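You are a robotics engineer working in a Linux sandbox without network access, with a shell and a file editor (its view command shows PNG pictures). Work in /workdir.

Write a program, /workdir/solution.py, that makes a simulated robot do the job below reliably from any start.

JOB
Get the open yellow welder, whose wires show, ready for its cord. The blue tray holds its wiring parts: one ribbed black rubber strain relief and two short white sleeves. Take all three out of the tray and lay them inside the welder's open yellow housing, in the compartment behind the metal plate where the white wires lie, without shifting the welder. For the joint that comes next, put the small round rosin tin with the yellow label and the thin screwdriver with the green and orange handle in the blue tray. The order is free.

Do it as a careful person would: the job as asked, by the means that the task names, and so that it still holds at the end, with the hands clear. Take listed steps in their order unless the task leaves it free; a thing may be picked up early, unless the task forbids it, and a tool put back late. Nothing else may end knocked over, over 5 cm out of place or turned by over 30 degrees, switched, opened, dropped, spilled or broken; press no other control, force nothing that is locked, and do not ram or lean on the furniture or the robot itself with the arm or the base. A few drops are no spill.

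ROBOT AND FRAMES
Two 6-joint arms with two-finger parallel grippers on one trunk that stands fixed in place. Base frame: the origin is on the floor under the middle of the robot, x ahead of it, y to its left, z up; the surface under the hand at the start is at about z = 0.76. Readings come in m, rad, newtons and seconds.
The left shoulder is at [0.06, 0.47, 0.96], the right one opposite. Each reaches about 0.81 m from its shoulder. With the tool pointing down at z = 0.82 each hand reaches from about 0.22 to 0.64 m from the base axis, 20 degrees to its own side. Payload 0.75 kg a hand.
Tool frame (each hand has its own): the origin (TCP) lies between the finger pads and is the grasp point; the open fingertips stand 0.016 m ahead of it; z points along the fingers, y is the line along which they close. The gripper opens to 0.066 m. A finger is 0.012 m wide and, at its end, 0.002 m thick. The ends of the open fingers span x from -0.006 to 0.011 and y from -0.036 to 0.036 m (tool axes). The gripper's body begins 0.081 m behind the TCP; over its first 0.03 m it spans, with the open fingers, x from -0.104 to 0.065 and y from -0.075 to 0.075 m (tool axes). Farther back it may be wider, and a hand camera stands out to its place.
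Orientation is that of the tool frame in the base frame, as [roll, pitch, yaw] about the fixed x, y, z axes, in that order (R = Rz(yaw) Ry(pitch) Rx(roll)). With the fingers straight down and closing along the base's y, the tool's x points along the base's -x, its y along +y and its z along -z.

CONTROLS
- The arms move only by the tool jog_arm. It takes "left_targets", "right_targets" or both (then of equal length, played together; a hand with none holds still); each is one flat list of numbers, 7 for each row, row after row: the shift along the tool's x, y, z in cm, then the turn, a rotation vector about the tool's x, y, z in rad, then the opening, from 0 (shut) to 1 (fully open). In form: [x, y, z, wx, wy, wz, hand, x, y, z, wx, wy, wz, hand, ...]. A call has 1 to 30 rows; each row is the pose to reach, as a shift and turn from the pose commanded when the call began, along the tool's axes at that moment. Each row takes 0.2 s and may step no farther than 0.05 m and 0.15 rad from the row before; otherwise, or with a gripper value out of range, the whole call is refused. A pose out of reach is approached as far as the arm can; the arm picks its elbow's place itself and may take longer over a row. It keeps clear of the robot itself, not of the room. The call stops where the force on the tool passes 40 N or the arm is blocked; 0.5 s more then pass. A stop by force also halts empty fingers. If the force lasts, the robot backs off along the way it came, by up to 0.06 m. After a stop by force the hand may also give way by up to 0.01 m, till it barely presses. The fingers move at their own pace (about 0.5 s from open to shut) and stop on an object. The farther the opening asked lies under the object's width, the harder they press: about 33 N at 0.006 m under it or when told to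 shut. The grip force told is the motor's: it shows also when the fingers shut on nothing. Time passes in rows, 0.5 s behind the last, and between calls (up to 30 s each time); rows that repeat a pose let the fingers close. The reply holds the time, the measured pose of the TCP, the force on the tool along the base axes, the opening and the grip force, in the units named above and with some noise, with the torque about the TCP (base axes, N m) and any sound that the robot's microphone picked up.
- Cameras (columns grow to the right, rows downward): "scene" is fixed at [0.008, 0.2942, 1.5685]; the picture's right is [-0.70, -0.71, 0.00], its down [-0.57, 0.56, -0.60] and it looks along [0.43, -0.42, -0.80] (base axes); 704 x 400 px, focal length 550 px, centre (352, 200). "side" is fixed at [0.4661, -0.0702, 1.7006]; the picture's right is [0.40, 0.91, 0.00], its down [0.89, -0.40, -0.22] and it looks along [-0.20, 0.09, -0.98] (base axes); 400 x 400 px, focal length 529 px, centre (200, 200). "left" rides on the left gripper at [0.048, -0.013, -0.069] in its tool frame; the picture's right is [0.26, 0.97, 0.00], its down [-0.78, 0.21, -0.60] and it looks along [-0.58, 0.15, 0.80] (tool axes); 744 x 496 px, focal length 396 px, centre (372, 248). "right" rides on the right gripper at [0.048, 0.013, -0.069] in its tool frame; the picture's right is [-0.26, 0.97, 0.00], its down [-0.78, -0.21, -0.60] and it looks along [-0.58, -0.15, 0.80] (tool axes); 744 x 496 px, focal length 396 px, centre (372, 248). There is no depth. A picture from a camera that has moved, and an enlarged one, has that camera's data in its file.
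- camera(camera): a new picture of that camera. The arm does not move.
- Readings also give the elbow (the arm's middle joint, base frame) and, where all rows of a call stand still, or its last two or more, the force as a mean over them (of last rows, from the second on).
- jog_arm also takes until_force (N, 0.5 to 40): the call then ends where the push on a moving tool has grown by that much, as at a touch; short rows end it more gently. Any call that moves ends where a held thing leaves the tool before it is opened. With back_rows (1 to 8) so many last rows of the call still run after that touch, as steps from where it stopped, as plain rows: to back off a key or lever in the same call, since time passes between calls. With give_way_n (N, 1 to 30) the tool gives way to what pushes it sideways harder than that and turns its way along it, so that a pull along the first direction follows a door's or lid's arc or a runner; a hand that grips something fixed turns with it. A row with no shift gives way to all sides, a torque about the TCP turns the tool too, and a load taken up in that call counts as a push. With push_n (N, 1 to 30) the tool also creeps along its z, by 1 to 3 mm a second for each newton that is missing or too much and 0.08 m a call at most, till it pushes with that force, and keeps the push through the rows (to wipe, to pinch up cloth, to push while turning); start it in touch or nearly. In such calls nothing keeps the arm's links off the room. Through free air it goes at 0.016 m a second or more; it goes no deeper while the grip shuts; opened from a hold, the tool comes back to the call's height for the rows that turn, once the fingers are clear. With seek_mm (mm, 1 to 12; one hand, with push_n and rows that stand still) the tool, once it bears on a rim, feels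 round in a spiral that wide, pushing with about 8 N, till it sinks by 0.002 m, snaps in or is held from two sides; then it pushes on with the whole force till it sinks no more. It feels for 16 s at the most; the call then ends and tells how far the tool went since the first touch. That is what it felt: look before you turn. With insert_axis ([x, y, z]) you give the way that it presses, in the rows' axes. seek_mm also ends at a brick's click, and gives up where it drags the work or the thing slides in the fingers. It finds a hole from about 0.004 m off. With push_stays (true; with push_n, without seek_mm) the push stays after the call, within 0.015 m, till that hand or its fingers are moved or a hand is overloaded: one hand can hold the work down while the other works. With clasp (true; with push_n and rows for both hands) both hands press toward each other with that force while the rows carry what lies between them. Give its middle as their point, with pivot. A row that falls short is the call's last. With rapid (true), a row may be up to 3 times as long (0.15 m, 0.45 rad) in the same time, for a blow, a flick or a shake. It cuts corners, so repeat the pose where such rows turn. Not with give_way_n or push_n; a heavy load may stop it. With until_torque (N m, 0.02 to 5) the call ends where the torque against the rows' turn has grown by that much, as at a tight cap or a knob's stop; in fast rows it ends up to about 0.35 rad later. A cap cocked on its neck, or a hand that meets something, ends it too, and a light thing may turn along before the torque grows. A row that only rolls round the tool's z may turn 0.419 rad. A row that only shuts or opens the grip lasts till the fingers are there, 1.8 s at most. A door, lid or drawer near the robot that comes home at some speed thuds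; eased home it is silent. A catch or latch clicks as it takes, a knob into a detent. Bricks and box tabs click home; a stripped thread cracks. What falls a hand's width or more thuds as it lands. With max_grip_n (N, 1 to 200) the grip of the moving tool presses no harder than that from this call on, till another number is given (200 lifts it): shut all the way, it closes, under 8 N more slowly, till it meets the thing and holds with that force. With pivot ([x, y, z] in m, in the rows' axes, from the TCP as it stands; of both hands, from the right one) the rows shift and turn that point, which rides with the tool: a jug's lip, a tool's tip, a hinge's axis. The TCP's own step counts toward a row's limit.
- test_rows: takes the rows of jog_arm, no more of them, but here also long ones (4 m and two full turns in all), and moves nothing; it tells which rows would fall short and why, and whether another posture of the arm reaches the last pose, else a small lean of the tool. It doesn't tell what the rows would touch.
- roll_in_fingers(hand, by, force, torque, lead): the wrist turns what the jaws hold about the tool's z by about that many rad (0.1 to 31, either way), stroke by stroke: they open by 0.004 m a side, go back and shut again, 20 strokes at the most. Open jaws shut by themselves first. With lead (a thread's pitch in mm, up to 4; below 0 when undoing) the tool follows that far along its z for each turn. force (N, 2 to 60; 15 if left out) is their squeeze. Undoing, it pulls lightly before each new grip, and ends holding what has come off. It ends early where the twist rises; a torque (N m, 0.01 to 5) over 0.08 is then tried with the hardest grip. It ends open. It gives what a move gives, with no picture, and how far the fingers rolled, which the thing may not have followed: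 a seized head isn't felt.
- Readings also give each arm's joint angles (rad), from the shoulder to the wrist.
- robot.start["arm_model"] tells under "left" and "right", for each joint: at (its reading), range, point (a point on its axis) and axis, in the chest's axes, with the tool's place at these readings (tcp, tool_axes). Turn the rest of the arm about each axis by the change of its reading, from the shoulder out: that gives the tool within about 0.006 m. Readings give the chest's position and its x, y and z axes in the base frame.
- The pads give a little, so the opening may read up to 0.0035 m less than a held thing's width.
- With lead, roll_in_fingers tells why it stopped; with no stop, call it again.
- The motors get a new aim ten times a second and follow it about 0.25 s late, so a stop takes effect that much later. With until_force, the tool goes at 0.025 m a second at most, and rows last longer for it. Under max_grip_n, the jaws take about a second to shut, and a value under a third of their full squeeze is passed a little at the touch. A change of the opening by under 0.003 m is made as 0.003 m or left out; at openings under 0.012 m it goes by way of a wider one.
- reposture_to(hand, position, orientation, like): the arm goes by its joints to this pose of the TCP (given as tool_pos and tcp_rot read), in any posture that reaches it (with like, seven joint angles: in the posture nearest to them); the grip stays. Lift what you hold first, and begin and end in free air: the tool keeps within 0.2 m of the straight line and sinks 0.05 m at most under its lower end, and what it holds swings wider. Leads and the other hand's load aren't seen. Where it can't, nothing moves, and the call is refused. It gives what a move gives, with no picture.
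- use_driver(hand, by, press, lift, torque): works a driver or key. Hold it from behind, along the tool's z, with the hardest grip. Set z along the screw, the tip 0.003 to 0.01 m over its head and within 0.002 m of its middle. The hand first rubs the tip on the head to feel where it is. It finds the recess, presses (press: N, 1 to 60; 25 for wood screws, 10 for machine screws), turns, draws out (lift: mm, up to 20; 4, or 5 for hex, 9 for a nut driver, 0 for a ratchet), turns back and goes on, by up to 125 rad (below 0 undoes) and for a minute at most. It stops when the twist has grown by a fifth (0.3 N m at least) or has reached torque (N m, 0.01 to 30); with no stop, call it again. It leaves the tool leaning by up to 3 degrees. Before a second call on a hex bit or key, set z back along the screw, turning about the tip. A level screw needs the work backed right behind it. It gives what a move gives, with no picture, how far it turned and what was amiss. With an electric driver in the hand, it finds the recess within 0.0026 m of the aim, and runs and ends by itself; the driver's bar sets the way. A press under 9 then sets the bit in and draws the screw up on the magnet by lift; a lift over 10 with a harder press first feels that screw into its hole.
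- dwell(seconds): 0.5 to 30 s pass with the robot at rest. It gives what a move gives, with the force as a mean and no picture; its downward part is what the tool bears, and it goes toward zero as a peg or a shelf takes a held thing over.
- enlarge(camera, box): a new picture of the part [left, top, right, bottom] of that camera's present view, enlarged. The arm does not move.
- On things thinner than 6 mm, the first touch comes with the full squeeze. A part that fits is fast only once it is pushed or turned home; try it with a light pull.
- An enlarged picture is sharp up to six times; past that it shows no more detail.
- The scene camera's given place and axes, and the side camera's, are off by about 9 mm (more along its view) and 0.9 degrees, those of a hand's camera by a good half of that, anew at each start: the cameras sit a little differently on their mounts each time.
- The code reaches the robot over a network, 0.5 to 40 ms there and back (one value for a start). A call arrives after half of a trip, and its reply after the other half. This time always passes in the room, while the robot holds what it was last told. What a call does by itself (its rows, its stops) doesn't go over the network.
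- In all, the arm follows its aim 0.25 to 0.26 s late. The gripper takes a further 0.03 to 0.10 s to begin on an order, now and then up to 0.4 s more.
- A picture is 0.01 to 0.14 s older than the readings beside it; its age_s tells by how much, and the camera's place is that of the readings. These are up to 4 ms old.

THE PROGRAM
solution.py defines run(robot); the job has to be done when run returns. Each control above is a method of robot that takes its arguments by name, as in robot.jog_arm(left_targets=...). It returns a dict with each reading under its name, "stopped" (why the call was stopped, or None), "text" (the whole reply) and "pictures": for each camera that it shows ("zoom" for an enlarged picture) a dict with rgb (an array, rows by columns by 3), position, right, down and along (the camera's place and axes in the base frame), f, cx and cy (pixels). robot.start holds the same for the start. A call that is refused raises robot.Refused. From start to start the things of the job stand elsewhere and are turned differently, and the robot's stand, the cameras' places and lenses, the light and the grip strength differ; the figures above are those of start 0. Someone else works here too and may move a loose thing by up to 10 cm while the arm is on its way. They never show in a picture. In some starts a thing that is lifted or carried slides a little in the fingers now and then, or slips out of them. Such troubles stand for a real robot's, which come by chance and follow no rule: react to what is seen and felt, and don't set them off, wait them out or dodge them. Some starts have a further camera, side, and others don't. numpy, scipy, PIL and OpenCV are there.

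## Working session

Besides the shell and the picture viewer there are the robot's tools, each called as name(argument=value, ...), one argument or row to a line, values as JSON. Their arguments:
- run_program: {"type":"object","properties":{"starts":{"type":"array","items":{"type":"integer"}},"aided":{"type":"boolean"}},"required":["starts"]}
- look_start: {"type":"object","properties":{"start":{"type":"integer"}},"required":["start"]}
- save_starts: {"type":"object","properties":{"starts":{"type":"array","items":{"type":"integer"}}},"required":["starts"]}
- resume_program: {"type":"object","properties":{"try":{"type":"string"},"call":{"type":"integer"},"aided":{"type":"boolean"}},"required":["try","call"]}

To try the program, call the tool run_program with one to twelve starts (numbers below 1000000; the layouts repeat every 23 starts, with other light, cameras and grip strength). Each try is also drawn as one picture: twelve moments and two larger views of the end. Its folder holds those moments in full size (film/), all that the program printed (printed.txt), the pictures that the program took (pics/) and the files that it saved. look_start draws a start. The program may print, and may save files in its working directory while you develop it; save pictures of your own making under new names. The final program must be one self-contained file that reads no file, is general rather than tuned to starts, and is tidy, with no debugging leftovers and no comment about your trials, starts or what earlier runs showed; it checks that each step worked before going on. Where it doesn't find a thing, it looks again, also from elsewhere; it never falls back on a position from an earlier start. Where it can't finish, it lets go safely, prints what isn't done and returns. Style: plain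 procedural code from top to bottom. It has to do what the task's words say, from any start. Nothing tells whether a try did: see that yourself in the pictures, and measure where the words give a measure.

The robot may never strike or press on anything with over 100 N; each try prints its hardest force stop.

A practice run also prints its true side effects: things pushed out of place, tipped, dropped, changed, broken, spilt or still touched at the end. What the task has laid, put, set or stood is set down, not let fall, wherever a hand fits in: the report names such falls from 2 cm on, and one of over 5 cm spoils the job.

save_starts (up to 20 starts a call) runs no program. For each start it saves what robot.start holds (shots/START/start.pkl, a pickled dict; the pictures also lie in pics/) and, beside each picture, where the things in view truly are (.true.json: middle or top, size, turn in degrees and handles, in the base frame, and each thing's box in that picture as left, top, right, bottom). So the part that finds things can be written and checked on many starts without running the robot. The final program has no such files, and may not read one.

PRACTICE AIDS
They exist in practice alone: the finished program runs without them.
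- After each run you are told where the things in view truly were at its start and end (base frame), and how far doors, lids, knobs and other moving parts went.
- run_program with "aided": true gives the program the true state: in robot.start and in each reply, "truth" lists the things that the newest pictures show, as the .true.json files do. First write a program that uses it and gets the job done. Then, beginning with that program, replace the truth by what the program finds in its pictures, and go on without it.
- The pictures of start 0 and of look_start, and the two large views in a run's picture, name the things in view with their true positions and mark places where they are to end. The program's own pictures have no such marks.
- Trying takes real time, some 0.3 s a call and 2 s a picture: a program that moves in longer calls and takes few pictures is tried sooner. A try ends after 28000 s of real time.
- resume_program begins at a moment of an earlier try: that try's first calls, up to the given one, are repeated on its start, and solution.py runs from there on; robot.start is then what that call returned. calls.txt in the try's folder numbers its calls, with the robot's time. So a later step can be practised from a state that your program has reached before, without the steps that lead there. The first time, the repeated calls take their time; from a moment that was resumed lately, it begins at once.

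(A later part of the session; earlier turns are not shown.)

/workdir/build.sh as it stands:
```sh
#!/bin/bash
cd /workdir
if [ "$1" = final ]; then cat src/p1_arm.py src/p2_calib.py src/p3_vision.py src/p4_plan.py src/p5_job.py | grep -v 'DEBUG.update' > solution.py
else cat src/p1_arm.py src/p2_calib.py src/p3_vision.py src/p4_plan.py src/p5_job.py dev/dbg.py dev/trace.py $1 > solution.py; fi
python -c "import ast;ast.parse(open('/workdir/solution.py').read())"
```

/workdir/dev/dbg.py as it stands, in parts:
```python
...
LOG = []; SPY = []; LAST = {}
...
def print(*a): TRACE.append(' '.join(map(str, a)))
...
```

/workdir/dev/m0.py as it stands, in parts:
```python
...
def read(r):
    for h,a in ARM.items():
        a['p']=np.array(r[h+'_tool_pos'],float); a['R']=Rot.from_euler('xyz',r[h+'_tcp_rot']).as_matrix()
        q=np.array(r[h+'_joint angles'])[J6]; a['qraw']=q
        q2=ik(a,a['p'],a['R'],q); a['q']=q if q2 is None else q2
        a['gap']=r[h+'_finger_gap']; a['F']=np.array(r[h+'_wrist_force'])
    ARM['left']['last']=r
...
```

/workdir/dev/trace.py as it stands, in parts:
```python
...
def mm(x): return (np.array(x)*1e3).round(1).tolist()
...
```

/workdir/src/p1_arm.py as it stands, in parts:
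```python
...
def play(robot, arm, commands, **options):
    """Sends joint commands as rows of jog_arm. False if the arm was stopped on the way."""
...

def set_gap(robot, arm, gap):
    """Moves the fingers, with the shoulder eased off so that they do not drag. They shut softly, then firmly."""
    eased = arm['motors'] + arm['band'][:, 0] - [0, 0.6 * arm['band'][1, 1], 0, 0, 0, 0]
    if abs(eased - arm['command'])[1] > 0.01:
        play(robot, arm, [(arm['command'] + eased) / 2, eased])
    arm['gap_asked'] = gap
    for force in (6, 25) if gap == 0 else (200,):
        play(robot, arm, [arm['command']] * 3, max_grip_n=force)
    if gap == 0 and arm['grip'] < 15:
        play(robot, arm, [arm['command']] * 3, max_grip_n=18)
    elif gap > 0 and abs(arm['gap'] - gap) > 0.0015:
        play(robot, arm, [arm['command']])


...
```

```bash
cd /workdir && cat src/p5_job.py && cat dev/r0.py
```

```text
# ---------------------------------------------------------------- looking

def look(robot, arm, targets, turn=0.0, distance=0.24):
    """Close pictures of places on the table from two sides, beginning with the nearer side."""
    yaws = sorted(arm['side'] * (np.array([-1.7, 1.1]) + turn), key=lambda yaw: -np.vdot(pointing_down(yaw), arm['R']))
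    poses = [viewing_pose(arm, np.r_[target[:2], TABLE + 0.015], distance, yaw)
             for yaw, order in zip(yaws, (-1, 1)) for target in targets[::order]]
    rise(robot, arm, TABLE + 0.085)
    arm['gap_asked'] = FULL_GAP
    return [snap(robot, arm) for pose in poses if pose is not None and travel(robot, arm, *pose)]


def arm_near(robot, arms, p):
    """The arm on the side of this place, with the other one cleared out of its way."""
    arm, other = arms if p[1] > -0.06 else arms[::-1]
    park(robot, other)
    return arm


def track(world, kind, views, centre, span):
    """Updates the pose of one of the large things. False if the views do not show it."""
    found = [locate(world[kind], views, world)] if kind in world else []
    if not found or not is_seen(found[0]) or np.linalg.norm((found[0]['p'] - world[kind]['p'])[:2]) > 0.012:
        found = find(kind, views, world, np.r_[centre[:2], TABLE], span)
    if found:
        world[kind] = found[0]
    return bool(found)


def search(robot, arms, world, kind):
    """Looks for one of the large things where it was last, then over the whole work area."""
    places = [np.array([x, y, TABLE]) for y in (0.1, 0.3, -0.1, -0.3) for x in (0.33, 0.5)]
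    if kind in world:
        places = sorted(places + [world[kind]['p']], key=lambda place: np.linalg.norm(place - world[kind]['p']))
    for place in places:
        for _ in range(2):
            if not track(world, kind, look(robot, arm_near(robot, arms, place), [place]), place, 0.15):
                break
            if np.linalg.norm((world[kind]['p'] - place)[:2]) < 0.04:
                return True
            place = world[kind]['p']
    return False


def inspect(robot, arms, world, turn, distance):
    """Fresh pictures of the tray and the welder, whose poses they update."""
    for _ in range(3):
        places = [world['tray']['p'], world['welder']['p']]
        views = look(robot, arm_near(robot, arms, places[1]), places, turn, distance)
        for kind in ('tray', 'welder'):
            if not track(world, kind, views, world[kind]['p'], 0.15):
                search(robot, arms, world, kind)
        if np.abs(np.array(places) - [world['tray']['p'], world['welder']['p']]).max() < 0.03:
            break
    return views


def lost_parts(robot, arms, world, kind):
    """Looks on the table around the tray and the welder for a wiring part of this kind."""
    middle = (world['tray']['p'] + world['welder']['p']) / 2
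    for offset in ([0, -0.08, 0], [0, 0.08, 0], [0.1, -0.08, 0], [0, -0.2, 0], [0, 0.2, 0]):
        views = look(robot, arm_near(robot, arms, middle + offset), [middle + offset], 0.5)
        for part in parts_on_table(views, world, kind, middle + offset):
            close = look(robot, arm_near(robot, arms, part['p']), [part['p']], 0.0, 0.2)
            found = parts_on_table(close, world, kind, part['p'])
            if found:
                return found[:1]
    return []


# ---------------------------------------------------------------- picking up and setting down

CARRY_HEIGHTS = {'sleeve': 0.04, 'strain relief': 0.044, 'tin': 0.038, 'screwdriver': 0.068}


def holds_something(arm):
    return arm['gap_asked'] == 0 and arm['gap'] > 0.0012


def crossing_height(arm, held, world, p, R):
    """The least height at which a held thing, which swings with the hand, clears all on its way to a pose."""
    kind, own = held['kind'], BALLS[held['kind']]
    height, balls = TABLE + CARRY_HEIGHTS[kind] + 0.012, obstacles(world, kind)
    path = joint_path(arm, [(np.r_[p[:2], height], R)], 0.005) or [arm['motors'] + arm['offsets']]
    load = held['centre'] + own[:, :3] @ held['axes'].T
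    points = np.array([tip * [1, 1, 0] + load @ axes.T for tip, axes, _ in map(partial(forward, arm), path)])
    while load_room(points + height * UP, own[:, 3], balls).min() < 0.012:
        height += 0.003
    return height


def hover(robot, arm, p, R, height, crossing=TABLE + 0.085):
    """Comes to rest at this height straight over p."""
    spot = np.r_[p[:2], height]
    if not travel(robot, arm, spot + 0.012 * UP, R, crossing):
        return False
    shift(robot, arm, spot + 0.005 * UP)
    home_in(robot, arm, spot)
    return np.linalg.norm(arm['p'] - spot) < 0.012


def lower(robot, arm, p, free=True):
    """Sinks to p in short stages, each of which corrects the one before, until something bears the tool."""
    stalls = 0
    while arm['p'][2] > p[2] + 0.0006 and stalls < 2:
        left = arm['p'][2] - p[2]
        stage = left if left < 0.005 else (left - 0.003) / np.ceil((left - 0.003) / 0.009)
        shift(robot, arm, p + (left - stage) * UP, 0.004, free or left > 0.008)
        stalls += arm['p'][2] - p[2] > left - 0.3 * stage


def withdraw(robot, arm):
    """Draws the fingers back along their own length, and up."""
    shift(robot, arm, arm['p'] - 0.02 * arm['R'][:, 2], 0.005, free=False)
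    rise(robot, arm, TABLE + 0.085)


def still_there(thing, view):
    now = fit(thing, [view])
    along, across, _ = np.abs(to_local(thing, now['p']))
    turned = SHAPES[thing['kind']]['period'] and abs(wrap(now['yaw'] - thing['yaw'])) > 0.2
    return now['match'] > 0.45 * thing['match'] and along < 0.008 and across < 0.0045 and not turned


def tries_at(world, thing, sort=None):
    """How often the hand has gone for a thing at this place, in all or by one sort of grasp or push."""
    return sum(np.linalg.norm(plan['thing']['p'] - thing['p']) < 0.004 and sort in (None, plan['sort'])
               for plan in world['tried'])


def choose(world, plans):
    return min(plans, key=lambda plan: plan['cost'] + 12 * tries_at(world, plan['thing'], plan['sort']))


def approach(robot, arm, world, plan, p):
    """Hovers over p. A last picture shows whether the thing is still there, unless two looks have agreed on that."""
    thing, known = plan['thing'], tries_at(world, plan['thing'])
    world['tried'].append(plan)
    if not np.isfinite(plan['cost']):
        return False
    rise(robot, arm, TABLE + 0.085)
    set_gap(robot, arm, plan['gap'])
    if not hover(robot, arm, p, plan['R'], max(TABLE + 0.035, p[2] + 0.02)):
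        return False
    return known or still_there(thing, snap(robot, arm))


def push(robot, arm, world, plan):
    """Pushes a part along with the shut fingers."""
    if not approach(robot, arm, world, plan, plan['p']):
        return
    lower(robot, arm, plan['p'], free=False)
    start = np.r_[plan['p'][:2], max(plan['p'][2], arm['p'][2] - 0.001)]
    if arm['p'][2] < plan['p'][2] + 0.005:
        stages = int(np.linalg.norm(plan['way']) / 0.012) + 1
        for share in np.arange(1, stages + 1) / stages:
            shift(robot, arm, start + share * plan['way'], 0.004, free=False)
        shift(robot, arm, arm['p'] - 0.004 * unit(plan['way']) + 0.002 * UP, free=False)
    withdraw(robot, arm)


def pick_up(robot, arm, world, grasp):
    """Grips and lifts a thing. Returns how it is held, or None with the hand empty and clear."""
    kind = grasp['thing']['kind']
    low = kind == 'sleeve'
    p = grasp['p'] - low * arm['deeper'] * UP
    if not approach(robot, arm, world, grasp, p - grasp['way']):
        return None
    lower(robot, arm, p - grasp['way'], free=not low)
    if grasp['way'].any():
        shift(robot, arm, p, 0.004, free=False)
    if arm['p'][2] < grasp['p'][2] + 0.004:
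        pose = arm['p'], arm['R']
        set_gap(robot, arm, 0.0)
        if holds_something(arm) and 0.0003 < grasp['width'] - arm['gap'] < 0.007:
            shift(robot, arm, np.r_[arm['p'][:2], TABLE + CARRY_HEIGHTS[kind]], free=False)
            if holds_something(arm):
                return held_by(grasp, *pose, arm['gap'] + PAD_GIVE)
        elif low and not holds_something(arm):
            arm['deeper'] = min(arm['deeper'] + 0.001, 0.003)
        set_gap(robot, arm, grasp['gap'])
    withdraw(robot, arm)
    return None


def set_down(robot, arm, world, held, plan):
    """Lays the held thing down as planned or, failing that, where it was. Returns its place, or None if it was lost."""
    for plan in (plan, held['back']):
        start, height = plan['p'] - plan['way'], TABLE + CARRY_HEIGHTS[held['kind']]
        over = np.isfinite(plan['cost']) and hover(robot, arm, start, plan['R'], height,
                                                   crossing_height(arm, held, world, start, plan['R']))
        if holds_something(arm) and (over or plan is held['back']):
            lower(robot, arm, start, free=plan['way'].any())
        if not holds_something(arm) or over and arm['p'][2] < start[2] + 0.006:
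            break
    for share in (0.5, 1.0):
        if holds_something(arm) and plan['way'].any():
            shift(robot, arm, start + share * plan['way'], 0.004)
    thing = let_go_at(held, world, arm['p'], arm['R']) if holds_something(arm) else None
    set_gap(robot, arm, held['release'])
    withdraw(robot, arm)
    return thing


def let_go(robot, arm):
    """Lowers whatever the hand still holds until something bears it, and opens."""
    if holds_something(arm):
        lower(robot, arm, np.r_[arm['p'][:2], TABLE + 0.005], free=False)
        set_gap(robot, arm, min(arm['gap'] + 0.006, FULL_GAP))
        withdraw(robot, arm)


# ---------------------------------------------------------------- the job

OUTLOOKS = [(0.0, 0.24), (0.6, 0.2), (-0.5, 0.2)]       # turn and distance of the views, for when a part is not seen


def move_part(robot, arms, world, parts):
    """Takes the handiest of the loose parts to the compartment, or first to where it is easier to grip.

    The strain relief leaves the fingers no room there, so it waits for the sleeves, or is moved out of their way.
    """
    arm, plans = arm_near(robot, arms, parts[0]['p']), []
    sleeves = [part for part in parts if part['kind'] == 'sleeve' and tries_at(world, part) < 4]
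    for part in parts:
        early, balls = bool(sleeves) and part['kind'] != 'sleeve', balls_of([part])
        if early and load_room(balls[:, :3], balls[:, 3], balls_of(sleeves)) > 0.009:
            continue
        others = [other for other in parts if other is not part]
        own = [] if in_compartment(world, part['p']) else plan_grasps(arm, part, world, others)
        if in_housing(world, part['p']) or tries_at(world, part) > 1 or choose(world, own)['cost'] > 18:
            own += plan_pushes(arm, part, world, others)
        plans += [dict(plan, cost=plan['cost'] + 10 * early, early=early, others=others) for plan in own]
    plan = choose(world, plans)
    if plan['sort'] == 'push':
        push(robot, arm, world, plan)
        return None
    held = pick_up(robot, arm, world, plan)
    if held is None:
        return None
    goal = plan_compartment(arm, held, world) if plan['sort'] == 'across' and not plan['early'] else {'cost': np.inf}
    if goal['cost'] > (100 if in_tray(world, plan['thing']['p'], 0.025) else 20):
        goal = plan_tray(arm, held, world, plan['others'])
    return set_down(robot, arm, world, held, goal)


def is_laid(world, part):
    """True for a part well inside the compartment, or for one just inside that a push has not moved."""
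    limit = -0.025 if tries_at(world, part) else -0.016
    return in_housing(world, part['p']) and to_local(world['welder'], part['p'])[0] > limit


def lay_parts(robot, arms, world):
    """Lays the wiring parts in the welder's compartment. True once they are all there."""
    laid, outlook, given_up = dict.fromkeys(PARTS, 0), 0, []
    for _ in range(22):
        views = inspect(robot, arms, world, *OUTLOOKS[outlook])
        parts, inside = parts_in_tray(views, world), []
        for part in parts_in_housing(views, world):
            (inside if is_laid(world, part) else parts).append(part)
        if sum(part['kind'] == 'sleeve' for part in parts + inside) < PARTS['sleeve']:
            parts += parts_on_table(views, world, 'sleeve', world['welder']['p'])
        # Laid parts can hide each other, so one that was set down there counts until it is seen elsewhere.
        for kind, count in PARTS.items():
            laid[kind] = min(max(laid[kind], sum(part['kind'] == kind for part in inside)),
                             max(count - sum(part['kind'] == kind for part in parts), 0))
        due = [kind for kind in PARTS if laid[kind] < PARTS[kind] and kind not in given_up]
        if not due and not parts:
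            return laid == PARTS
        if due and all(part['kind'] != due[0] for part in parts):
            outlook = (outlook + 1) % len(OUTLOOKS)
            if outlook:
                continue
            lost = lost_parts(robot, arms, world, due[0])
            if not lost:
                given_up.append(due[0])
                continue
            parts = lost + parts
        part, outlook = move_part(robot, arms, world, parts), 0
        if part is not None and in_compartment(world, part['p']):
            laid[part['kind']] += 1
            world['tried'].pop()
    return False


def is_stowed(world, kind):
    thing = world[kind]
    if kind == 'tin':
        return in_tray(world, thing['p'], 0.026)
    handle = to_world(thing, [-0.055, 0, 0])
    return in_tray(world, thing['p'], 0.003) and in_tray(world, handle) and handle[2] < TABLE + 0.021


def stow(robot, arms, world, kind):
    """Puts the tin or the screwdriver in the tray. True once it is seen there."""
    for attempt in range(7):
        if not search(robot, arms, world, kind):
            return False
        arm = arm_near(robot, arms, world[kind]['p'])
        if not track(world, 'tray', look(robot, arm, [world['tray']['p']]), world['tray']['p'], 0.15):
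            search(robot, arms, world, 'tray')
        if is_stowed(world, kind):
            return True
        if attempt < 6:
            held = pick_up(robot, arm, world, choose(world, plan_grasps(arm, world[kind], world, [])))
            if held is not None:
                world[kind] = set_down(robot, arm, world, held, plan_tray(arm, held, world, [])) or world[kind]
    return False


def get_ready(robot, arms, world):
    """Calibrates the arms and finds the large things. True if that worked and the tray and the welder are there."""
    views = []
    for arm in arms:
        park(robot, arm)
    for turn in (0.0, 0.25, -0.25):
        for arm in arms:
            views += survey(robot, arm, turn)
        if calibrate(arms, views):
            break
    else:
        return False
    for arm in arms:
        own = [view for view in views if view['arm'] is arm]
        arm['cast'], arm['white'] = colour_cast(own), white_level(own)
    for kind in ('tray', 'welder', 'tin', 'screwdriver'):
        if not track(world, kind, views, WORK_AREA.mean(0), 0.5):
            search(robot, arms, world, kind)
    return 'tray' in world and 'welder' in world


def run(robot):
    arms, world = [make_arm(robot.start, hand) for hand in ('left', 'right')], {'tried': []}
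    done = dict.fromkeys(['wiring parts', 'tin', 'screwdriver'], False)
    try:
        if get_ready(robot, arms, world):
            done['wiring parts'] = lay_parts(robot, arms, world)
            for kind in ('tin', 'screwdriver'):
                done[kind] = stow(robot, arms, world, kind)
            if done['tin']:
                done['tin'] = search(robot, arms, world, 'tin') and is_stowed(world, 'tin')
        else:
            print('The cameras do not show the table, the tray and the welder well enough.')
    except (robot.Refused, np.linalg.LinAlgError) as error:
        print('Stopped:', error)
    for arm in arms:
        let_go(robot, arm)
        park(robot, arm)
    undone = [name for name in done if not done[name]]
    print('Not in place: ' + ', '.join(undone) + '.' if undone else 'Done.')
def show(tag, s):
    t = [t for t in s.get('truth', []) if 'tray' in t['name']][0]
    print(tag, s['time'], t['centre'], t['yaw'], s['left_tool_pos'], s['left_tcp_rot'], s['left_finger_gap'], s['left_wrist_force'])
G = 0.017 / 0.066
def rows(n, g, d=(0, 0, 0)): return [*d, 0, 0, 0, g] * n
```

```bash
cd /workdir && cat src/p4_plan.py; cat dev/sum.py dev/end.py dev/trace.py dev/dbg.py
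```

```text
# ---------------------------------------------------------------- room for the hand

def chain(knots, spacing=0.002):
    """Balls (x, y, z, radius) along a line through such knots."""
    knots = np.array(knots, float)
    way = np.r_[0, np.cumsum(np.linalg.norm(np.diff(knots[:, :3], axis=0), axis=1))]
    steps = np.linspace(0, way[-1], int(way[-1] / spacing) + 2)
    return np.stack([np.interp(steps, way, column) for column in knots.T], 1)


def wall(corners, low, high, radius):
    return np.vstack([chain([[x, y, z, radius] for x, y in corners], 0.0025)
                      for z in np.linspace(low, high - radius, int((high - low) / 0.003) + 1)])


def welder_balls():
    shell = [(-0.0155, -0.022), (-0.087, -0.022), (-0.087, 0.022), (0.029, 0.022), (0.029, -0.022),
             (0.0155, -0.022), (0.0155, -0.121), (-0.0155, -0.121), (-0.0155, -0.022)]
    heater = [(-0.032, 0.033), (-0.032, 0.08), (-0.018, 0.176), (0.018, 0.176), (0.032, 0.08), (0.032, 0.033)]
    wires = [[(-0.008, 0.0225, 0.006), (-0.001, 0.014, 0.006), (0, 0.008, 0.006), (-0.004, -0.004, 0.003),
              (-0.006, -0.016, 0)],
             [(0.007, 0.0225, 0.006), (0.012, 0.008, 0.006), (0.009, 0, 0.004), (-0.001, -0.016, 0)]]
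    posts = [(-0.0065, -0.0135), (0.0075, -0.0125), (0.0205, 0.001), (-0.08, 0.0165), (-0.08, -0.0145)]
    ribs = [(-0.007, -0.0075), (0.007, -0.011)]
    balls = np.vstack([wall(shell, -0.018, 0, 0.0013), wall([(-0.031, 0.029), (0.031, 0.029)], -0.02, 0.024, 0.003),
                       wall(heater, -0.008, 0.013, 0.002)]
                      + [wall([(-0.085, y), (-0.0265, y)], -0.016, top, 0.001) for y, top in ribs]
                      + [chain([[*point, 0.002] for point in wire]) for wire in wires]
                      + [chain([[x, y, -0.016, 0.003], [x, y, -0.004, 0.003]]) for x, y in posts])
    return np.c_[tilted(balls[:, :3]), balls[:, 3]]


BALLS = {
    'tray': wall((TRAY_INSIDE + 0.0015) * [(1, 1), (1, -1), (-1, -1), (-1, 1), (1, 1)], 0.003, 0.025, 0.0015),
    'welder': welder_balls(),
    'tin': np.vstack([np.c_[disc((z, radius)), [0.004] * 32] for z, radius in
                      zip([0.004, 0.011] + [0.019] * 4, [0.026, 0.026, 0.029, 0.022, 0.015, 0.008])]),
    'screwdriver': chain([[-0.062, 0, 0, 0.0075], [-0.04, 0, 0, 0.008], [-0.025, 0, 0, 0.006], [-0.008, 0, 0, 0.0045],
                          [-0.002, 0, 0, 0.002], [0.0675, 0, 0, 0.002]]),
    'sleeve': chain([[-0.0105, 0, 0, 0.0025], [0.0105, 0, 0, 0.0025]]),
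    'strain relief': chain([[-0.019, 0, 0, 0.004], [-0.002, 0, 0, 0.0062], [0.0055, 0, 0, 0.008],
                            [0.012, 0, 0, 0.0045], [0.018, 0, 0, 0.0043]])}


def balls_of(things):
    placed = [np.c_[to_world(thing, BALLS[thing['kind']][:, :3]), BALLS[thing['kind']][:, 3]] for thing in things]
    return np.vstack([np.zeros((0, 4))] + placed)


def obstacles(world, but):
    return balls_of([thing for kind, thing in world.items() if kind in SHAPES and kind != but])


def gap_to_box(*excesses):
    """Distance to a box-like body from how far a point lies beyond each pair of its faces."""
    return np.sqrt(sum(np.maximum(e, 0) ** 2 for e in excesses)) + np.minimum(np.maximum.reduce(excesses), 0)


def hand_room(p, R, shut, opened, balls):
    """For many poses, the least room between the balls and the hand while its gap goes from shut to opened."""
    reach = np.where(balls[:, 2] > TABLE + 0.03, 0.16, 0.085)
    balls = balls[np.linalg.norm(balls[:, :2] - p[:, :2].mean(0), axis=1) < reach]
    room = np.full(len(p), 0.02)
    shut, opened = np.broadcast_to(shut, room.shape), np.broadcast_to(opened, room.shape)
    for part in np.array_split(np.arange(len(p)), len(p) // 200 + 1) if len(balls) else []:
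        x, y, z = np.moveaxis(((balls[:, :3] - p[part, None]) @ R[part]).astype(np.float32), 2, 0)
        y, back = np.abs(y), -z
        finger = gap_to_box(np.maximum(0.98 * (x - 0.0057 - 0.19 * back), 0.94 * (-x - 0.0057 - 0.36 * back)),
                            np.maximum(0.9 * (y - opened[part, None] / 2 - 0.0026 - 0.47 * np.minimum(back, 0.054)),
                                       shut[part, None] / 2 + 0.1 * back - y), z)
        body = np.minimum(gap_to_box(np.abs(x + 0.025) - 0.085, y - 0.075 + 0.04 * (np.abs(x) > 0.035), 0.097 - back),
                          gap_to_box(np.abs(x - 0.048) - 0.018, y - 0.035, 0.074 - back))
        room[part] = np.minimum((np.minimum(finger, body) - balls[:, 3]).min(1), 0.02)
    return room


def load_room(points, radii, balls):
    """For many poses of a held thing's balls, the least room to the other balls."""
    if not len(balls):
        return np.full(len(points), 0.02)
    distance, nearest = cKDTree(balls[:, :3]).query(points)
    return (distance - balls[nearest, 3] - radii).min(-1)


def lack(value, wanted):
    """The square of what a length lacks, in millimetres."""
    return np.maximum(1000 * (wanted - value), 0) ** 2


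def combinations(*choices):
    return [column.ravel() for column in np.meshgrid(*choices, indexing='ij')]


def cheapest(arm, cost, p, R):
    """Index and cost of the cheapest pose that the arm reaches with ease; the cost is infinite if there is none."""
    share = stretch(arm, p, R)
    cost = np.where(share < MAX_STRETCH - 0.004, cost + 60 * np.maximum(share - 0.91, 0), np.inf)
    for i in np.argsort(cost)[:400]:
        if np.isfinite(cost[i]) and posture(arm, p[i], R[i]) is not None:
            return i, cost[i]
    return 0, np.inf


# ---------------------------------------------------------------- choosing grasps

# Places along a round thing's axis at which to grip it, as (x, width there), and the lean that suits it.
# A part that is held by its rear end with a leaning hand can be passed in under the welder's wires.
GRIPS = {
    'sleeve': ([(x, 0.005) for x in (-0.008, -0.005, -0.002, 0.002, 0.005, 0.008)], 0.5),
    'strain relief': ([(-0.015, 0.009), (-0.008, 0.011), (0.0045, 0.015), (0.017, 0.0085)], 0.6),
    'screwdriver': ([(-0.042, 0.016), (-0.034, 0.016)], 0.0)}


def grasp_room(p, R, gap, balls):
    """Room around an open hand. Nothing else may stand between its fingers."""
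    return hand_room(p, R, -FULL_GAP, gap, balls)


def plan_rod_grasp(arm, thing, world, others, turns=(0, np.pi)):
    """The best grasp across a lying round thing."""
    kind, (grips, best_lean) = thing['kind'], GRIPS[thing['kind']]
    rest = SHAPES[kind]['rest']
    grip, turn, skew, lean, roll, spare, aside = combinations(
        range(len(grips)), turns, [-0.25, 0, 0.25], [-0.2, 0, 0.2, 0.35, 0.5, 0.6],
        [0] if kind == 'sleeve' else [-0.4, -0.2, 0, 0.2, 0.4], [0.004, 0.006], [-0.0025, 0, 0.0025])
    x, width = np.array(grips)[grip].T
    gap, R = width + 2 * spare, pointing_down(thing['yaw'] + turn + skew, lean, roll)
    p = to_world(thing, np.c_[x, aside, 0 * x])
    # The fingertips' lowest corner goes down to the floor beside a sleeve, and nearly so beside the others.
    floor = 0.0 if kind == 'sleeve' else 0.003
    p[:, 2] += 0.0057 * np.abs(R[:, 2, 0]) + (gap / 2 + 0.0026) * np.abs(R[:, 2, 1]) + floor - rest
    bite = rest - floor - (gap / 2 + 0.0026) * np.abs(R[:, 2, 1])
    ahead = -x * np.cos(turn)
    cost = (lack(grasp_room(p, R, gap, obstacles(world, kind)), 0.003)
            + 0.4 * lack(grasp_room(p, R, gap, balls_of(others)), 0.002)
            + 0.25 * lack(spare - np.abs(aside) - 0.006 * np.abs(skew), 0.006) + 2 * lack(bite, 0.0025)
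            + 8 * np.abs(lean - best_lean) + 3 * np.abs(roll) + 4 * np.abs(skew) + 100 * np.abs(aside))
    if kind in PARTS:
        cost += 300 * (ahead.max() - ahead)
    if kind == 'sleeve':
        cost += lack(0.0125 - np.abs(ahead + 0.0045 * np.sign(lean)), 0.006)
    i, cost = cheapest(arm, cost, p, R)
    return {'sort': 'across', 'thing': thing, 'cost': cost, 'p': p[i], 'R': R[i], 'gap': gap[i], 'width': width[i],
            'way': np.zeros(3)}


def plan_end_grasp(arm, thing, world, others):
    """The best grasp of a wiring part by its two ends, for one that lies along a wall."""
    length = 0.025 if thing['kind'] == 'sleeve' else 0.044
    turn, lean, aside, along, spare = combinations([-np.pi / 2, np.pi / 2], np.arange(-0.25, 0.5, 0.08),
                                                   np.arange(-0.005, 0.0051, 0.001), [-0.002, 0, 0.002], [0.004, 0.006])
    gap, R = length + 2 * spare, pointing_down(thing['yaw'] + turn, lean)
    p = to_world(thing, np.c_[along, aside, 0 * aside])
    p[:, 2] += 0.0057 * np.abs(R[:, 2, 0]) - SHAPES[thing['kind']]['rest']
    x, _, z = np.einsum('ni,nij->jn', thing['p'] - p, R)
    cost = (lack(grasp_room(p, R, gap, obstacles(world, thing['kind'])), 0.002)
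            + 0.4 * lack(grasp_room(p, R, gap, balls_of(others)), 0.002)
            + 0.25 * lack(spare - np.abs(along), 0.005) + lack(-z, 0.002) + 0.7 * lack(0.0057 - np.abs(x), 0.003) + 10)
    i, cost = cheapest(arm, cost, p, R)
    return {'sort': 'ends', 'thing': thing, 'cost': cost, 'p': p[i], 'R': R[i], 'gap': gap[i], 'width': length,
            'way': np.zeros(3)}


def plan_tin_grasp(arm, thing, world):
    """The lid is as wide as the open hand, so the fingers come down beside its middle and slide in low."""
    yaw, lean, way, height = combinations(
        np.arange(-np.pi, np.pi, np.pi / 12), [0.0, 0.15, 0.3, 0.45], [-1, 1], [0.006, 0.01])
    R = pointing_down(yaw, lean)
    p = thing['p'] + height[:, None] * UP
    ways = (0.019 + 0.01 * np.abs(lean))[:, None] * way[:, None] * np.c_[np.cos(yaw), np.sin(yaw), 0 * yaw]
    balls = obstacles(world, 'tin')
    room = np.minimum(grasp_room(p, R, FULL_GAP, balls), grasp_room(p - ways, R, FULL_GAP, balls))
    cost = 0.4 * lack(room, 0.006) + 6 * np.abs(lean - 0.15) + 0.5 * np.abs(yaw) + 1.5 * (way < 0) + 200 * height
    i, cost = cheapest(arm, cost, p, R)
    return {'sort': 'sides', 'thing': thing, 'cost': cost, 'p': p[i], 'R': R[i], 'gap': FULL_GAP, 'width': 0.0655,
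            'way': ways[i]}


def plan_grasps(arm, thing, world, others):
    """The best grasp of each sort that suits a thing."""
    if thing['kind'] in PARTS:
        return [plan_rod_grasp(arm, thing, world, others), plan_end_grasp(arm, thing, world, others)]
    if thing['kind'] == 'tin':
        return [plan_tin_grasp(arm, thing, world)]
    # Which way round the hand takes the screwdriver decides how well the arm can lay it in the tray.
    grasps = [plan_rod_grasp(arm, thing, world, others, [turn]) for turn in (0, np.pi)]
    for grasp in grasps:
        grasp['cost'] += plan_tray(arm, held_by(grasp, grasp['p'], grasp['R'], grasp['width']), world, others)['cost']
    return grasps


def plan_push(arm, part, world, others, way):
    """The best way to push a lying part by this vector with the shut fingers."""
    ahead, own = unit(way), balls_of([part])
    yaw, lean, roll, aside, behind, height = combinations(
        np.arctan2(ahead[1], ahead[0]) + np.arange(4) * np.pi / 2, [-0.25, 0, 0.2, 0.4, 0.6], np.linspace(-0.5, 0.5, 5),
        np.linspace(-0.006, 0.006, 7), [0.001, 0.003], [0.0025, 0.004])
    R = pointing_down(yaw, lean, roll)
    tips = finger_points(0.0, [0.0]).reshape(-1, 3) @ R.transpose(0, 2, 1)
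    rear = ((own[:, :3] - part['p']) @ ahead - own[:, 3]).min()
    p = part['p'] + np.outer(rear - behind - (tips @ ahead).max(1), ahead) + np.outer(aside, np.cross(UP, ahead))
    p[:, 2] = support(world, p) + height - tips[..., 2].min(1)
    walled_off = in_tray(world, p) != in_tray(world, part['p'])
    walled_off |= in_housing(world, p) != in_housing(world, part['p'])
    way, balls = way + 0.003 * ahead, np.vstack([obstacles(world, None), balls_of(others)])
    room = np.min([grasp_room(p + share * way, R, 0.0, balls) for share in (0, 0.3, 0.6, 1)], 0)
    touch = np.min([grasp_room(p + step * ahead, R, 0.0, own) for step in (0.007, 0.011)], 0)
    cost = (lack(room, 0.002) + lack(grasp_room(p, R, 0.0, own), 0.002) + 3 * lack(-touch, 0.003)
            + 2 * np.abs(roll) + 2 * np.abs(lean - 0.2) + 300 * np.abs(aside) + 1000 * walled_off)
    i, cost = cheapest(arm, cost, p, R)
    return {'sort': 'push', 'thing': part, 'cost': cost, 'p': p[i], 'R': R[i], 'gap': 0.0, 'way': way}


def plan_pushes(arm, part, world, others):
    """Pushes that take a part along the welder's foot into the compartment, or to where it is easier to grip."""
    if in_housing(world, part['p']):
        way = (-0.007 - to_local(world['welder'], part['p'])[0]) * heading(world['welder']['yaw'])
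        return [plan_push(arm, part, world, others, way)]
    pushes = []
    for turn in np.arange(4) * np.pi / 2:
        way = 0.02 * heading(part['yaw'] + turn)
        plan = plan_push(arm, part, world, others, way)
        grasps = plan_grasps(arm, dict(part, p=part['p'] + way), world, others)
        plan['cost'] += 10 + min(grasp['cost'] for grasp in grasps)
        pushes.append(plan)
    return pushes


def held_by(grasp, p, R, width):
    """A thing's middle and axes in the tool frame once the fingers have centred it, and the gap that frees it."""
    thing = grasp['thing']
    centre, axes = (thing['p'] - p) @ R, R.T @ axes_of(thing)
    if grasp['sort'] == 'across':
        along = unit(axes[:, 0] * [1, 0, 1])
        up = np.cross(along, [0, 1, 0])
        up *= np.sign(up @ axes[:, 2])
        axes = np.c_[along, np.cross(up, along), up]
    release = min(width + 0.0025, FULL_GAP)
    return {'kind': thing['kind'], 'centre': centre * [1, 0, 1], 'axes': axes, 'width': width,
            'release': release, 'swing': np.clip(release + OVERSHOOT, 0.013, FULL_GAP),
            'back': {'cost': 0.0, 'p': p + 0.001 * UP, 'R': R, 'way': np.zeros(3)}}


# ---------------------------------------------------------------- choosing where to set down

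def set_down_poses(held, world, R, spots, height):
    """Tool positions that hold a thing over the spots, this high above its support, and its balls there."""
    balls = BALLS[held['kind']]
    points = spots[:, None] + np.einsum('nij,kj->nki', R, balls[:, :3] @ held['axes'].T)
    rise = height - (points[..., 2] - balls[:, 3] - support(world, points)).min(1)
    return spots + rise[:, None] * UP - R @ held['centre'], points + rise[:, None, None] * UP


def plan_compartment(arm, held, world):
    """The best way to lay a part in the compartment: down beside the wires, then in under them."""
    welder, radii = world['welder'], BALLS[held['kind']][:, 3]
    inward, balls = heading(welder['yaw']), balls_of([welder])
    balls = balls[np.linalg.norm(balls[:, :2] - welder['p'][:2] + 0.025 * inward[:2], axis=1) < 0.042]
    yaw, lean, roll, x, y, height = combinations(
        [-0.3, -0.15, 0, 0.15], [0.1, 0.2, 0.3, 0.4, 0.5, 0.6, 0.7], [-0.12, 0, 0.12], np.arange(-0.015, -0.002, 0.003),
        [-0.004, -0.002, 0, 0.002, 0.004], [0.003, 0.005, 0.007, 0.009, 0.011])
    R = pointing_down(welder['yaw'] + yaw, lean, roll)
    p, points = set_down_poses(held, world, R, to_world(welder, np.c_[x, y, 0 * x]), height)
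    tips = p[:, None] + finger_points(held['swing'], [0.0]).reshape(-1, 3) @ R.transpose(0, 2, 1)
    cost = (0.5 * lack(hand_room(p, R, held['width'], held['swing'], balls), 0.005) + 0.03 * lack(x, -0.002)
            + lack((tips[..., 2] - support(world, tips)).min(1), 0.0035) + 100 * height + np.abs(yaw) + np.abs(roll))
    rough = cost + 0.6 * lack(load_room(points, radii, balls), 0.0045)
    rough[stretch(arm, p, R) >= MAX_STRETCH] = np.inf
    best, slope = combinations(np.argsort(rough)[:400], [0.0, 0.2, 0.4])
    cost, p, R, points = cost[best], p[best], R[best], points[best]
    under_wires = np.maximum((to_local(welder, points)[..., 0] + radii).max(1) + 0.013, 0)
    way = under_wires[:, None] * (inward - slope[:, None] * UP)
    room, hand, over = np.full((3, len(p)), np.inf)
    for share in (0, 0.2, 0.45, 0.7, 1):
        load = points - share * way[:, None]
        room = np.minimum(room, load_room(load, radii, balls))
        hand = np.minimum(hand, hand_room(p - share * way, R, held['width'], held['width'], balls))
        over = np.minimum(over, (load[..., 2] - radii - support(world, load)).min(1))
    cost += 0.6 * lack(room, 0.0045) + 0.5 * lack(hand, 0.004) + lack(over, 0.0035) + slope
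    i, cost = cheapest(arm, cost, p, R)
    return {'cost': cost, 'p': p[i], 'R': R[i], 'way': way[i]}


def plan_tray(arm, held, world, others):
    """The best way to set a thing down in the tray."""
    kind, tray, radii = held['kind'], world['tray'], BALLS[held['kind']][:, 3]
    far = np.sign(to_local(tray, tray['p'] + [1, 0, 0])[1])
    if kind == 'tin':
        lean = np.arctan2(-held['axes'][0, 2], -held['axes'][2, 2])
        yaw, lean, roll, x, y, height = combinations(
            np.pi / 2 + np.add.outer([0, np.pi], [-0.3, 0, 0.3]).ravel(), lean + np.array([0, 0.1, 0.2]),
            [-0.12, 0, 0.12], np.arange(-0.02, 0.021, 0.002), -far * np.array([0.003, 0.0045, 0.006]), [0.0005])
    elif kind == 'screwdriver':
        yaw, lean, roll, x, y, height = combinations(
            np.add.outer([0, np.pi], np.arange(-0.3, 0.31, 0.075)).ravel(), [-0.3, -0.15, 0, 0.15, 0.3],
            [-0.4, -0.2, 0, 0.2, 0.4], [-0.014, -0.011, 0.011, 0.014],
            np.outer([-1, 1], np.arange(0.022, 0.036, 0.002)).ravel(), [0.001])
    else:
        yaw, lean, roll, x, y, height = combinations(
            np.arange(0, 2 * np.pi, np.pi / 4), np.arange(-0.25, 0.65, 0.12), [0],
            np.arange(-0.03, 0.031, 0.01), [-0.01, 0, 0.01], [0.0015])
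    R = pointing_down(tray['yaw'] + yaw, lean, roll)
    p, points = set_down_poses(held, world, R, to_world(tray, np.c_[x, y, 0 * x]), height)
    axes = R @ held['axes']
    balls, neighbours = obstacles(world, kind), balls_of(others)
    room = np.minimum(load_room(points + 0.002 * UP, radii, balls), load_room(points, radii, neighbours))
    hand = hand_room(p, R, held['width'], held['swing'], np.vstack([balls, neighbours]))
    cost = lack(hand, 0.0025) + lack(room, 0.0025) + 2 * np.abs(roll)
    if kind == 'tin':
        cost += 0.02 * lack(np.abs(x), 0.03) + 0.1 * lack(np.abs(y), 0.007) + 300 * (1 - axes[:, 2, 2])
        cost += 2.0 * (to_world(tray, np.c_[x, y, 0 * x])[:, 1] < tray['p'][1])
    elif kind == 'screwdriver':
        fall = points[:, 0, 2] - radii[0] - TABLE - TRAY_FLOOR
        cost += 0.04 * lack(-fall, -0.002) + 200 * np.abs(y)
        cost += 20 * (1 - in_tray(world, points).mean(1)) + 50 * ~in_tray(world, points[:, 0])
    else:
        cost += 100 * np.hypot(x, y) + 30 * axes[:, 2, 0] ** 2 + 0.08 * lack(room, 0.015)
    i, cost = cheapest(arm, cost, p, R)
    return {'cost': cost, 'p': p[i], 'R': R[i], 'way': np.zeros(3)}


def let_go_at(held, world, p, R):
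    """Where a held thing comes to lie when it is let go at this pose."""
    centre, along = p + R @ held['centre'], R @ held['axes'][:, 0]
    centre[2] = support(world, centre) + SHAPES[held['kind']]['rest']
    return thing_at(held['kind'], centre, np.arctan2(along[1], along[0]))
"""summary of aided runs: final places, jumps"""
import sys; sys.path.insert(0,'dev')
import t5,glob,os
from load import *
globals().update(ns(('p1_arm','p2_calib','p3_vision','p4_plan','p5_job')))
for d in sorted(sum([glob.glob(f'runs/{a}*') for a in sys.argv[1:]],[]),key=lambda d:(d[5:8],int(d.split('start')[1]))):
    run=os.path.basename(d); L,D=log(run); last={}; first={}
    for n,kw,r in L:
        for k in ('tray','welder','tin','screwdriver','strain relief','sleeve'):
            T=t5.truth_of(r.get('truth',[]),k)
            if T and (k!='sleeve' or len(T)==2): last[k]=T; first.setdefault(k,T)
    W,Tr=last['welder'][0],last['tray'][0]; mm=lambda v:(np.array(v)*1e3).round().astype(int).tolist()
    tr=open(d+'/trace.txt').read()
    print(run,len(L),'W',mm(W['p']-first['welder'][0]['p'])[:2],round(np.degrees(wrap(W['yaw']-first['welder'][0]['yaw']))),'T',mm(Tr['p']-first['tray'][0]['p'])[:2],
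      'R',mm(to_local(W,last['strain relief'][0]['p'])),'S',[mm(to_local(W,s['p'])) for s in last['sleeve']],'tin',mm(to_local(Tr,last['tin'][0]['p'])),'sd',mm(to_local(Tr,last['screwdriver'][0]['p'])),'F',tr.count('FAILED'),'L',tr.count('LOST'),tr.strip().split('\n')[-1][:60])
"""crops of the compartment from the last good pictures of a run: python dev/end.py RUN:wx:wy ...   (true welder middle)"""
import sys,glob,json,cv2,numpy as np
rows=[]
for a in sys.argv[1:]:
    run,wx,wy=a.split(':'); c=np.array([float(wx)+0.027-0.008,float(wy)-0.0275+0.005,0.775]); found=[]
    for f in sorted(glob.glob(f'runs/{run}/pics/*_left.json'))[::-1]:
        j=json.load(open(f)); d=c-j['position']; z=d@j['along']; u=j['cx']+j['f']*(d@j['right'])/z; v=j['cy']+j['f']*(d@j['down'])/z
        if z>0 and 130<u<610 and 40<v<250 and np.linalg.norm(d)<0.29 and np.hypot(*d[:2])<0.12: found.append((f,u,v,z))
    tiles=[]
    for f,u,v,z in found[:4]:
        im=cv2.imread(f[:-4]+'png'); Z=320/(0.105*396/z)
        t=cv2.warpAffine(im,np.array([[Z,0,160-Z*u],[0,Z,130-Z*v]]),(320,260),flags=cv2.INTER_CUBIC); cv2.putText(t,run[9:]+' #'+f.split('/')[-1][:3],(4,16),0,0.5,(0,0,255),1); tiles.append(t)
    rows.append(np.hstack(tiles+[np.zeros((260,320,3),np.uint8)]*(4-len(tiles))))
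cv2.imwrite('view/a.png',np.vstack(rows))


# ---- development tracing
def mm(x): return (np.array(x)*1e3).round(1).tolist()
NAMES={'tray':'parts tray','welder':'open welder','tin':'rosin tin','screwdriver':'small screwdriver','sleeve':'insulating sleeve','strain relief':'spare strain relief'}
def _truth(kind):
    out=[]
    for t in (SPY[0].truth or []):
        if t['name']==NAMES[kind]:
            p=np.array(t['centre']); y=np.radians(t['yaw'])
            if kind=='welder': y+=np.pi/2; p=p+rot([0,0,y])@[0.027,-0.0275,0]
            if kind in('welder','tray'): p[2]=TABLE
            if kind=='tin': p[2]-=0.01
            out.append(thing_at(kind,p,y))
    return out
def _err(f):
    T=_truth(f['kind'])
    s=f"{f['kind'][:6]} m{f.get('match',0):.2f}"
    if not T: return s+f" at{mm(f['p'])}"
    t=min(T,key=lambda t:np.linalg.norm(t['p']-f['p'])); per=SHAPES[f['kind']]['period']
    return s+f" e{mm(f['p']-t['p'])} {np.degrees(wrap(f['yaw']-t['yaw'],per or 1e-9)):.0f}"
def _eul(R): r,p,y=Rotation.from_matrix(R).as_euler('xyz'); return np.array([wrap(y+np.pi),p,-wrap(r+np.pi)]).round(2).tolist()
def _wrap(name,after):
    f=globals()[name]
    def g(*a,**k):
        r=f(*a,**k); s=after(r,*a,**k)
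        if s: print(f'[{len(LOG)-1}]',name,s)
        return r
    globals()[name]=g
def _keep(v,*a): DEBUG.setdefault('snaps',[]).append((len(LOG)-1,{k:x for k,x in v.items() if k!='colours'}))
_wrap('snap',_keep)
_wrap('calibrate',lambda r,arms,views:(DEBUG.update(arms=arms),f"{r} {len(views)} min good {DEBUG['good'].min():.0f}")[1])
_wrap('track',lambda r,world,kind,*a:(DEBUG.update(world=world),f"{r} "+(_err(world[kind]) if kind in world else kind))[1])
for _n in ('parts_in_tray','parts_in_housing','parts_on_table'): _wrap(_n,lambda r,views,world,*a:' | '.join(_err(p)+(' IN' if in_compartment(world,p['p']) else '') for p in r) or 'none')
_wrap('crossing_height',lambda r,arm,held,*a:f"{held['kind']} {mm(r-TABLE)} +{mm(r-TABLE-CARRY_HEIGHTS[held['kind']]-0.012)}")
_wrap('hover',lambda r,robot,arm,p,R,h,*a:f"{r} {mm(arm['p']-np.r_[p[:2],h])} R{_eul(R)} dR{np.degrees(rotvec(R.T@arm['R'])).round(1).tolist()} gap {arm['gap']}")
_wrap('lower',lambda r,robot,arm,p,**k:f"{mm(arm['p']-p)} gap {arm['gap']}")
_wrap('push',lambda r,robot,arm,world,plan:f"{plan['thing']['kind']} cost {plan['cost']:.0f} way {mm(plan['way'])} "+'done')
_wrap('pick_up',lambda r,robot,arm,world,g,*a:f"{g['thing']['kind']} {g['sort']} {g['cost']:.0f} "+(f"centre {mm(r['centre'])} gap {arm['gap']} grip {arm['grip']}" if r else 'FAILED'))
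_wrap('plan_compartment',lambda r,arm,held,world,*a:f"cost {r['cost']:.1f} at {mm(to_local(world['welder'],r['p']+r['R']@held['centre']))}" if 'p' in r else 'inf')
_wrap('plan_tray',lambda r,arm,held,world,*a:f"cost {r['cost']:.1f} at {mm(to_local(world['tray'],r['p']+r['R']@held['centre']))}")
_wrap('set_down',lambda r,robot,arm,world,held,plan,*a:(f"{mm(to_local(world['welder' if r['kind'] in PARTS else 'tray'],r['p']))}" if r else 'LOST'))
_fit=fit
def fit(thing,views,*a,**k):
    r=_fit(thing,views,*a,**k)
    import sys
    if sys._getframe(1).f_code.co_name=='still_there': print(f'[{len(LOG)-1}]   hover fit',_err(r),'moved',mm(r['p']-thing['p']),'seen',round(r['seen'],2))
    return r

def _truth_all():
    return {(t['name'],i):np.array(t['centre']) for n in NAMES.values() for i,t in enumerate([t for t in SPY[0].truth or [] if t['name']==n])}


import pickle, time, traceback
np.set_printoptions(precision=4, suppress=True, linewidth=220)
DEBUG = {}
LOG = []; SPY = []; LAST = {}
class Spy:
    def __init__(s, robot):
        SPY.append(s); s.r = robot; s.start = robot.start; s.Refused = robot.Refused; s.truth = robot.start.get('truth'); LOG.append(('start', {}, robot.start))
    def __getattr__(s, name):
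        f = getattr(s.r, name)
        def call(**kw):
            out = f(**kw); LOG.append((name, kw, out))
            if 'truth' in out:
                s.truth = out['truth']
                for t in s.truth:
                    if t['name'] in ('parts tray', 'open welder'):
                        v = np.r_[np.array(t['centre'])[:2] * 1e3, t['yaw']]; o = LAST.setdefault(t['name'], v)
                        if np.abs(v - o).max() > 1.1: print('   ## call', len(LOG) - 1, t['name'], 'moved', (v - o).round().tolist()); LAST[t['name']] = v
            if name == 'jog_arm':
                extra = [x[:110] for x in out['text'].split('\n') if not x.startswith(('left_', 'right_', 'chest', 'time', 'left joints', 'right joints', 'stops so far'))]
                if extra: print('!! call', len(LOG) - 1, extra)
            return out
        return call
def true_thing(robot, name, k=0):
    return [x for x in robot.truth if x['name'] == name][k]
_run = run
import builtins
TRACE = []
def print(*a): TRACE.append(' '.join(map(str, a)))
def run(robot):
    try: _run(Spy(robot))
    except Exception: print(traceback.format_exc()); builtins.print(traceback.format_exc()[-600:])
    finally:
        open('trace.txt', 'w').write('\n'.join(TRACE) + '\n')
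        builtins.print('\n'.join(x[:150] for x in TRACE if not x.startswith('[') or 'FAILED' in x or 'LOST' in x)[-700:])
        pickle.dump((LOG, DEBUG), open('log.pkl', 'wb'))
```

```bash
cd /workdir && python - <<'E'
import re
s=open('src/p1_arm.py').read()
old=s[s.index('def set_gap('):s.index("    arm['gap_asked'] = gap\n")]
new='''def ease(robot, arm):
    """Takes the lead off the joints' commands, so that they do not creep on."""
    eased = arm['motors'] + arm['band'][:, 0] - [0, 0.6 * arm['band'][1, 1], 0, 0, 0, 0]
    if abs(eased - arm['command'])[1] > 0.01:
        play(robot, arm, [(arm['command'] + eased) / 2, eased])


def unload(robot, arm):
    """Raises the shoulder little by little until the fingertips no longer press on what they rest on."""
    ease(robot, arm)
    for _ in range(25):
        height = arm['p'][2]
        play(robot, arm, [arm['command'] - [0, 0.001, 0, 0, 0, 0]])
        if arm['p'][2] - height > 0.0003:
            break


def set_gap(robot, arm, gap):
    """Moves the fingers with the arm at rest. They shut softly, then firmly."""
    ease(robot, arm)
'''
s=s.replace(old,new)
open('src/p1_arm.py','w').write(s)
s=open('src/p5_job.py').read()
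s=s.replace('''    if arm['p'][2] < grasp['p'][2] + 0.004:
        pose = arm''','''    if arm['p'][2] < grasp['p'][2] + 0.004:
        if low:
            unload(robot, arm)
        pose = arm''')
open('src/p5_job.py','w').write(s)
E
cat > dev/u0.py <<'E'
class Enough(Exception): pass
_n=[0]
def unload(robot, arm):
    z0 = arm['p'][2]; p0=arm['p'].copy()
    print('[u] lead', mm(arm['command']-arm['motors']), 'band', mm(arm['band'][1]), mm(arm['band'][2]))
    ease(robot, arm)
    print('[u] eased', mm(arm['p']-p0))
    out=[]
    for _ in range(40):
        height = arm['p'][2]; m=arm['motors'].copy()
        play(robot, arm, [arm['command'] - [0, 0.001, 0, 0, 0, 0]])
        out.append((round((arm['command']-arm['motors'])[1]*1e3,1), mm(arm['motors']-m), round((arm['p'][2]-height)*1e3,2), LOG[-1][2][arm['hand']+'_wrist_force'][2]))
        if arm['p'][2] - z0 > 0.005: break
    for o in out: print('[u]', o)
    raise Enough()
E
./build.sh dev/u0.py
```

```text
(no output)
```

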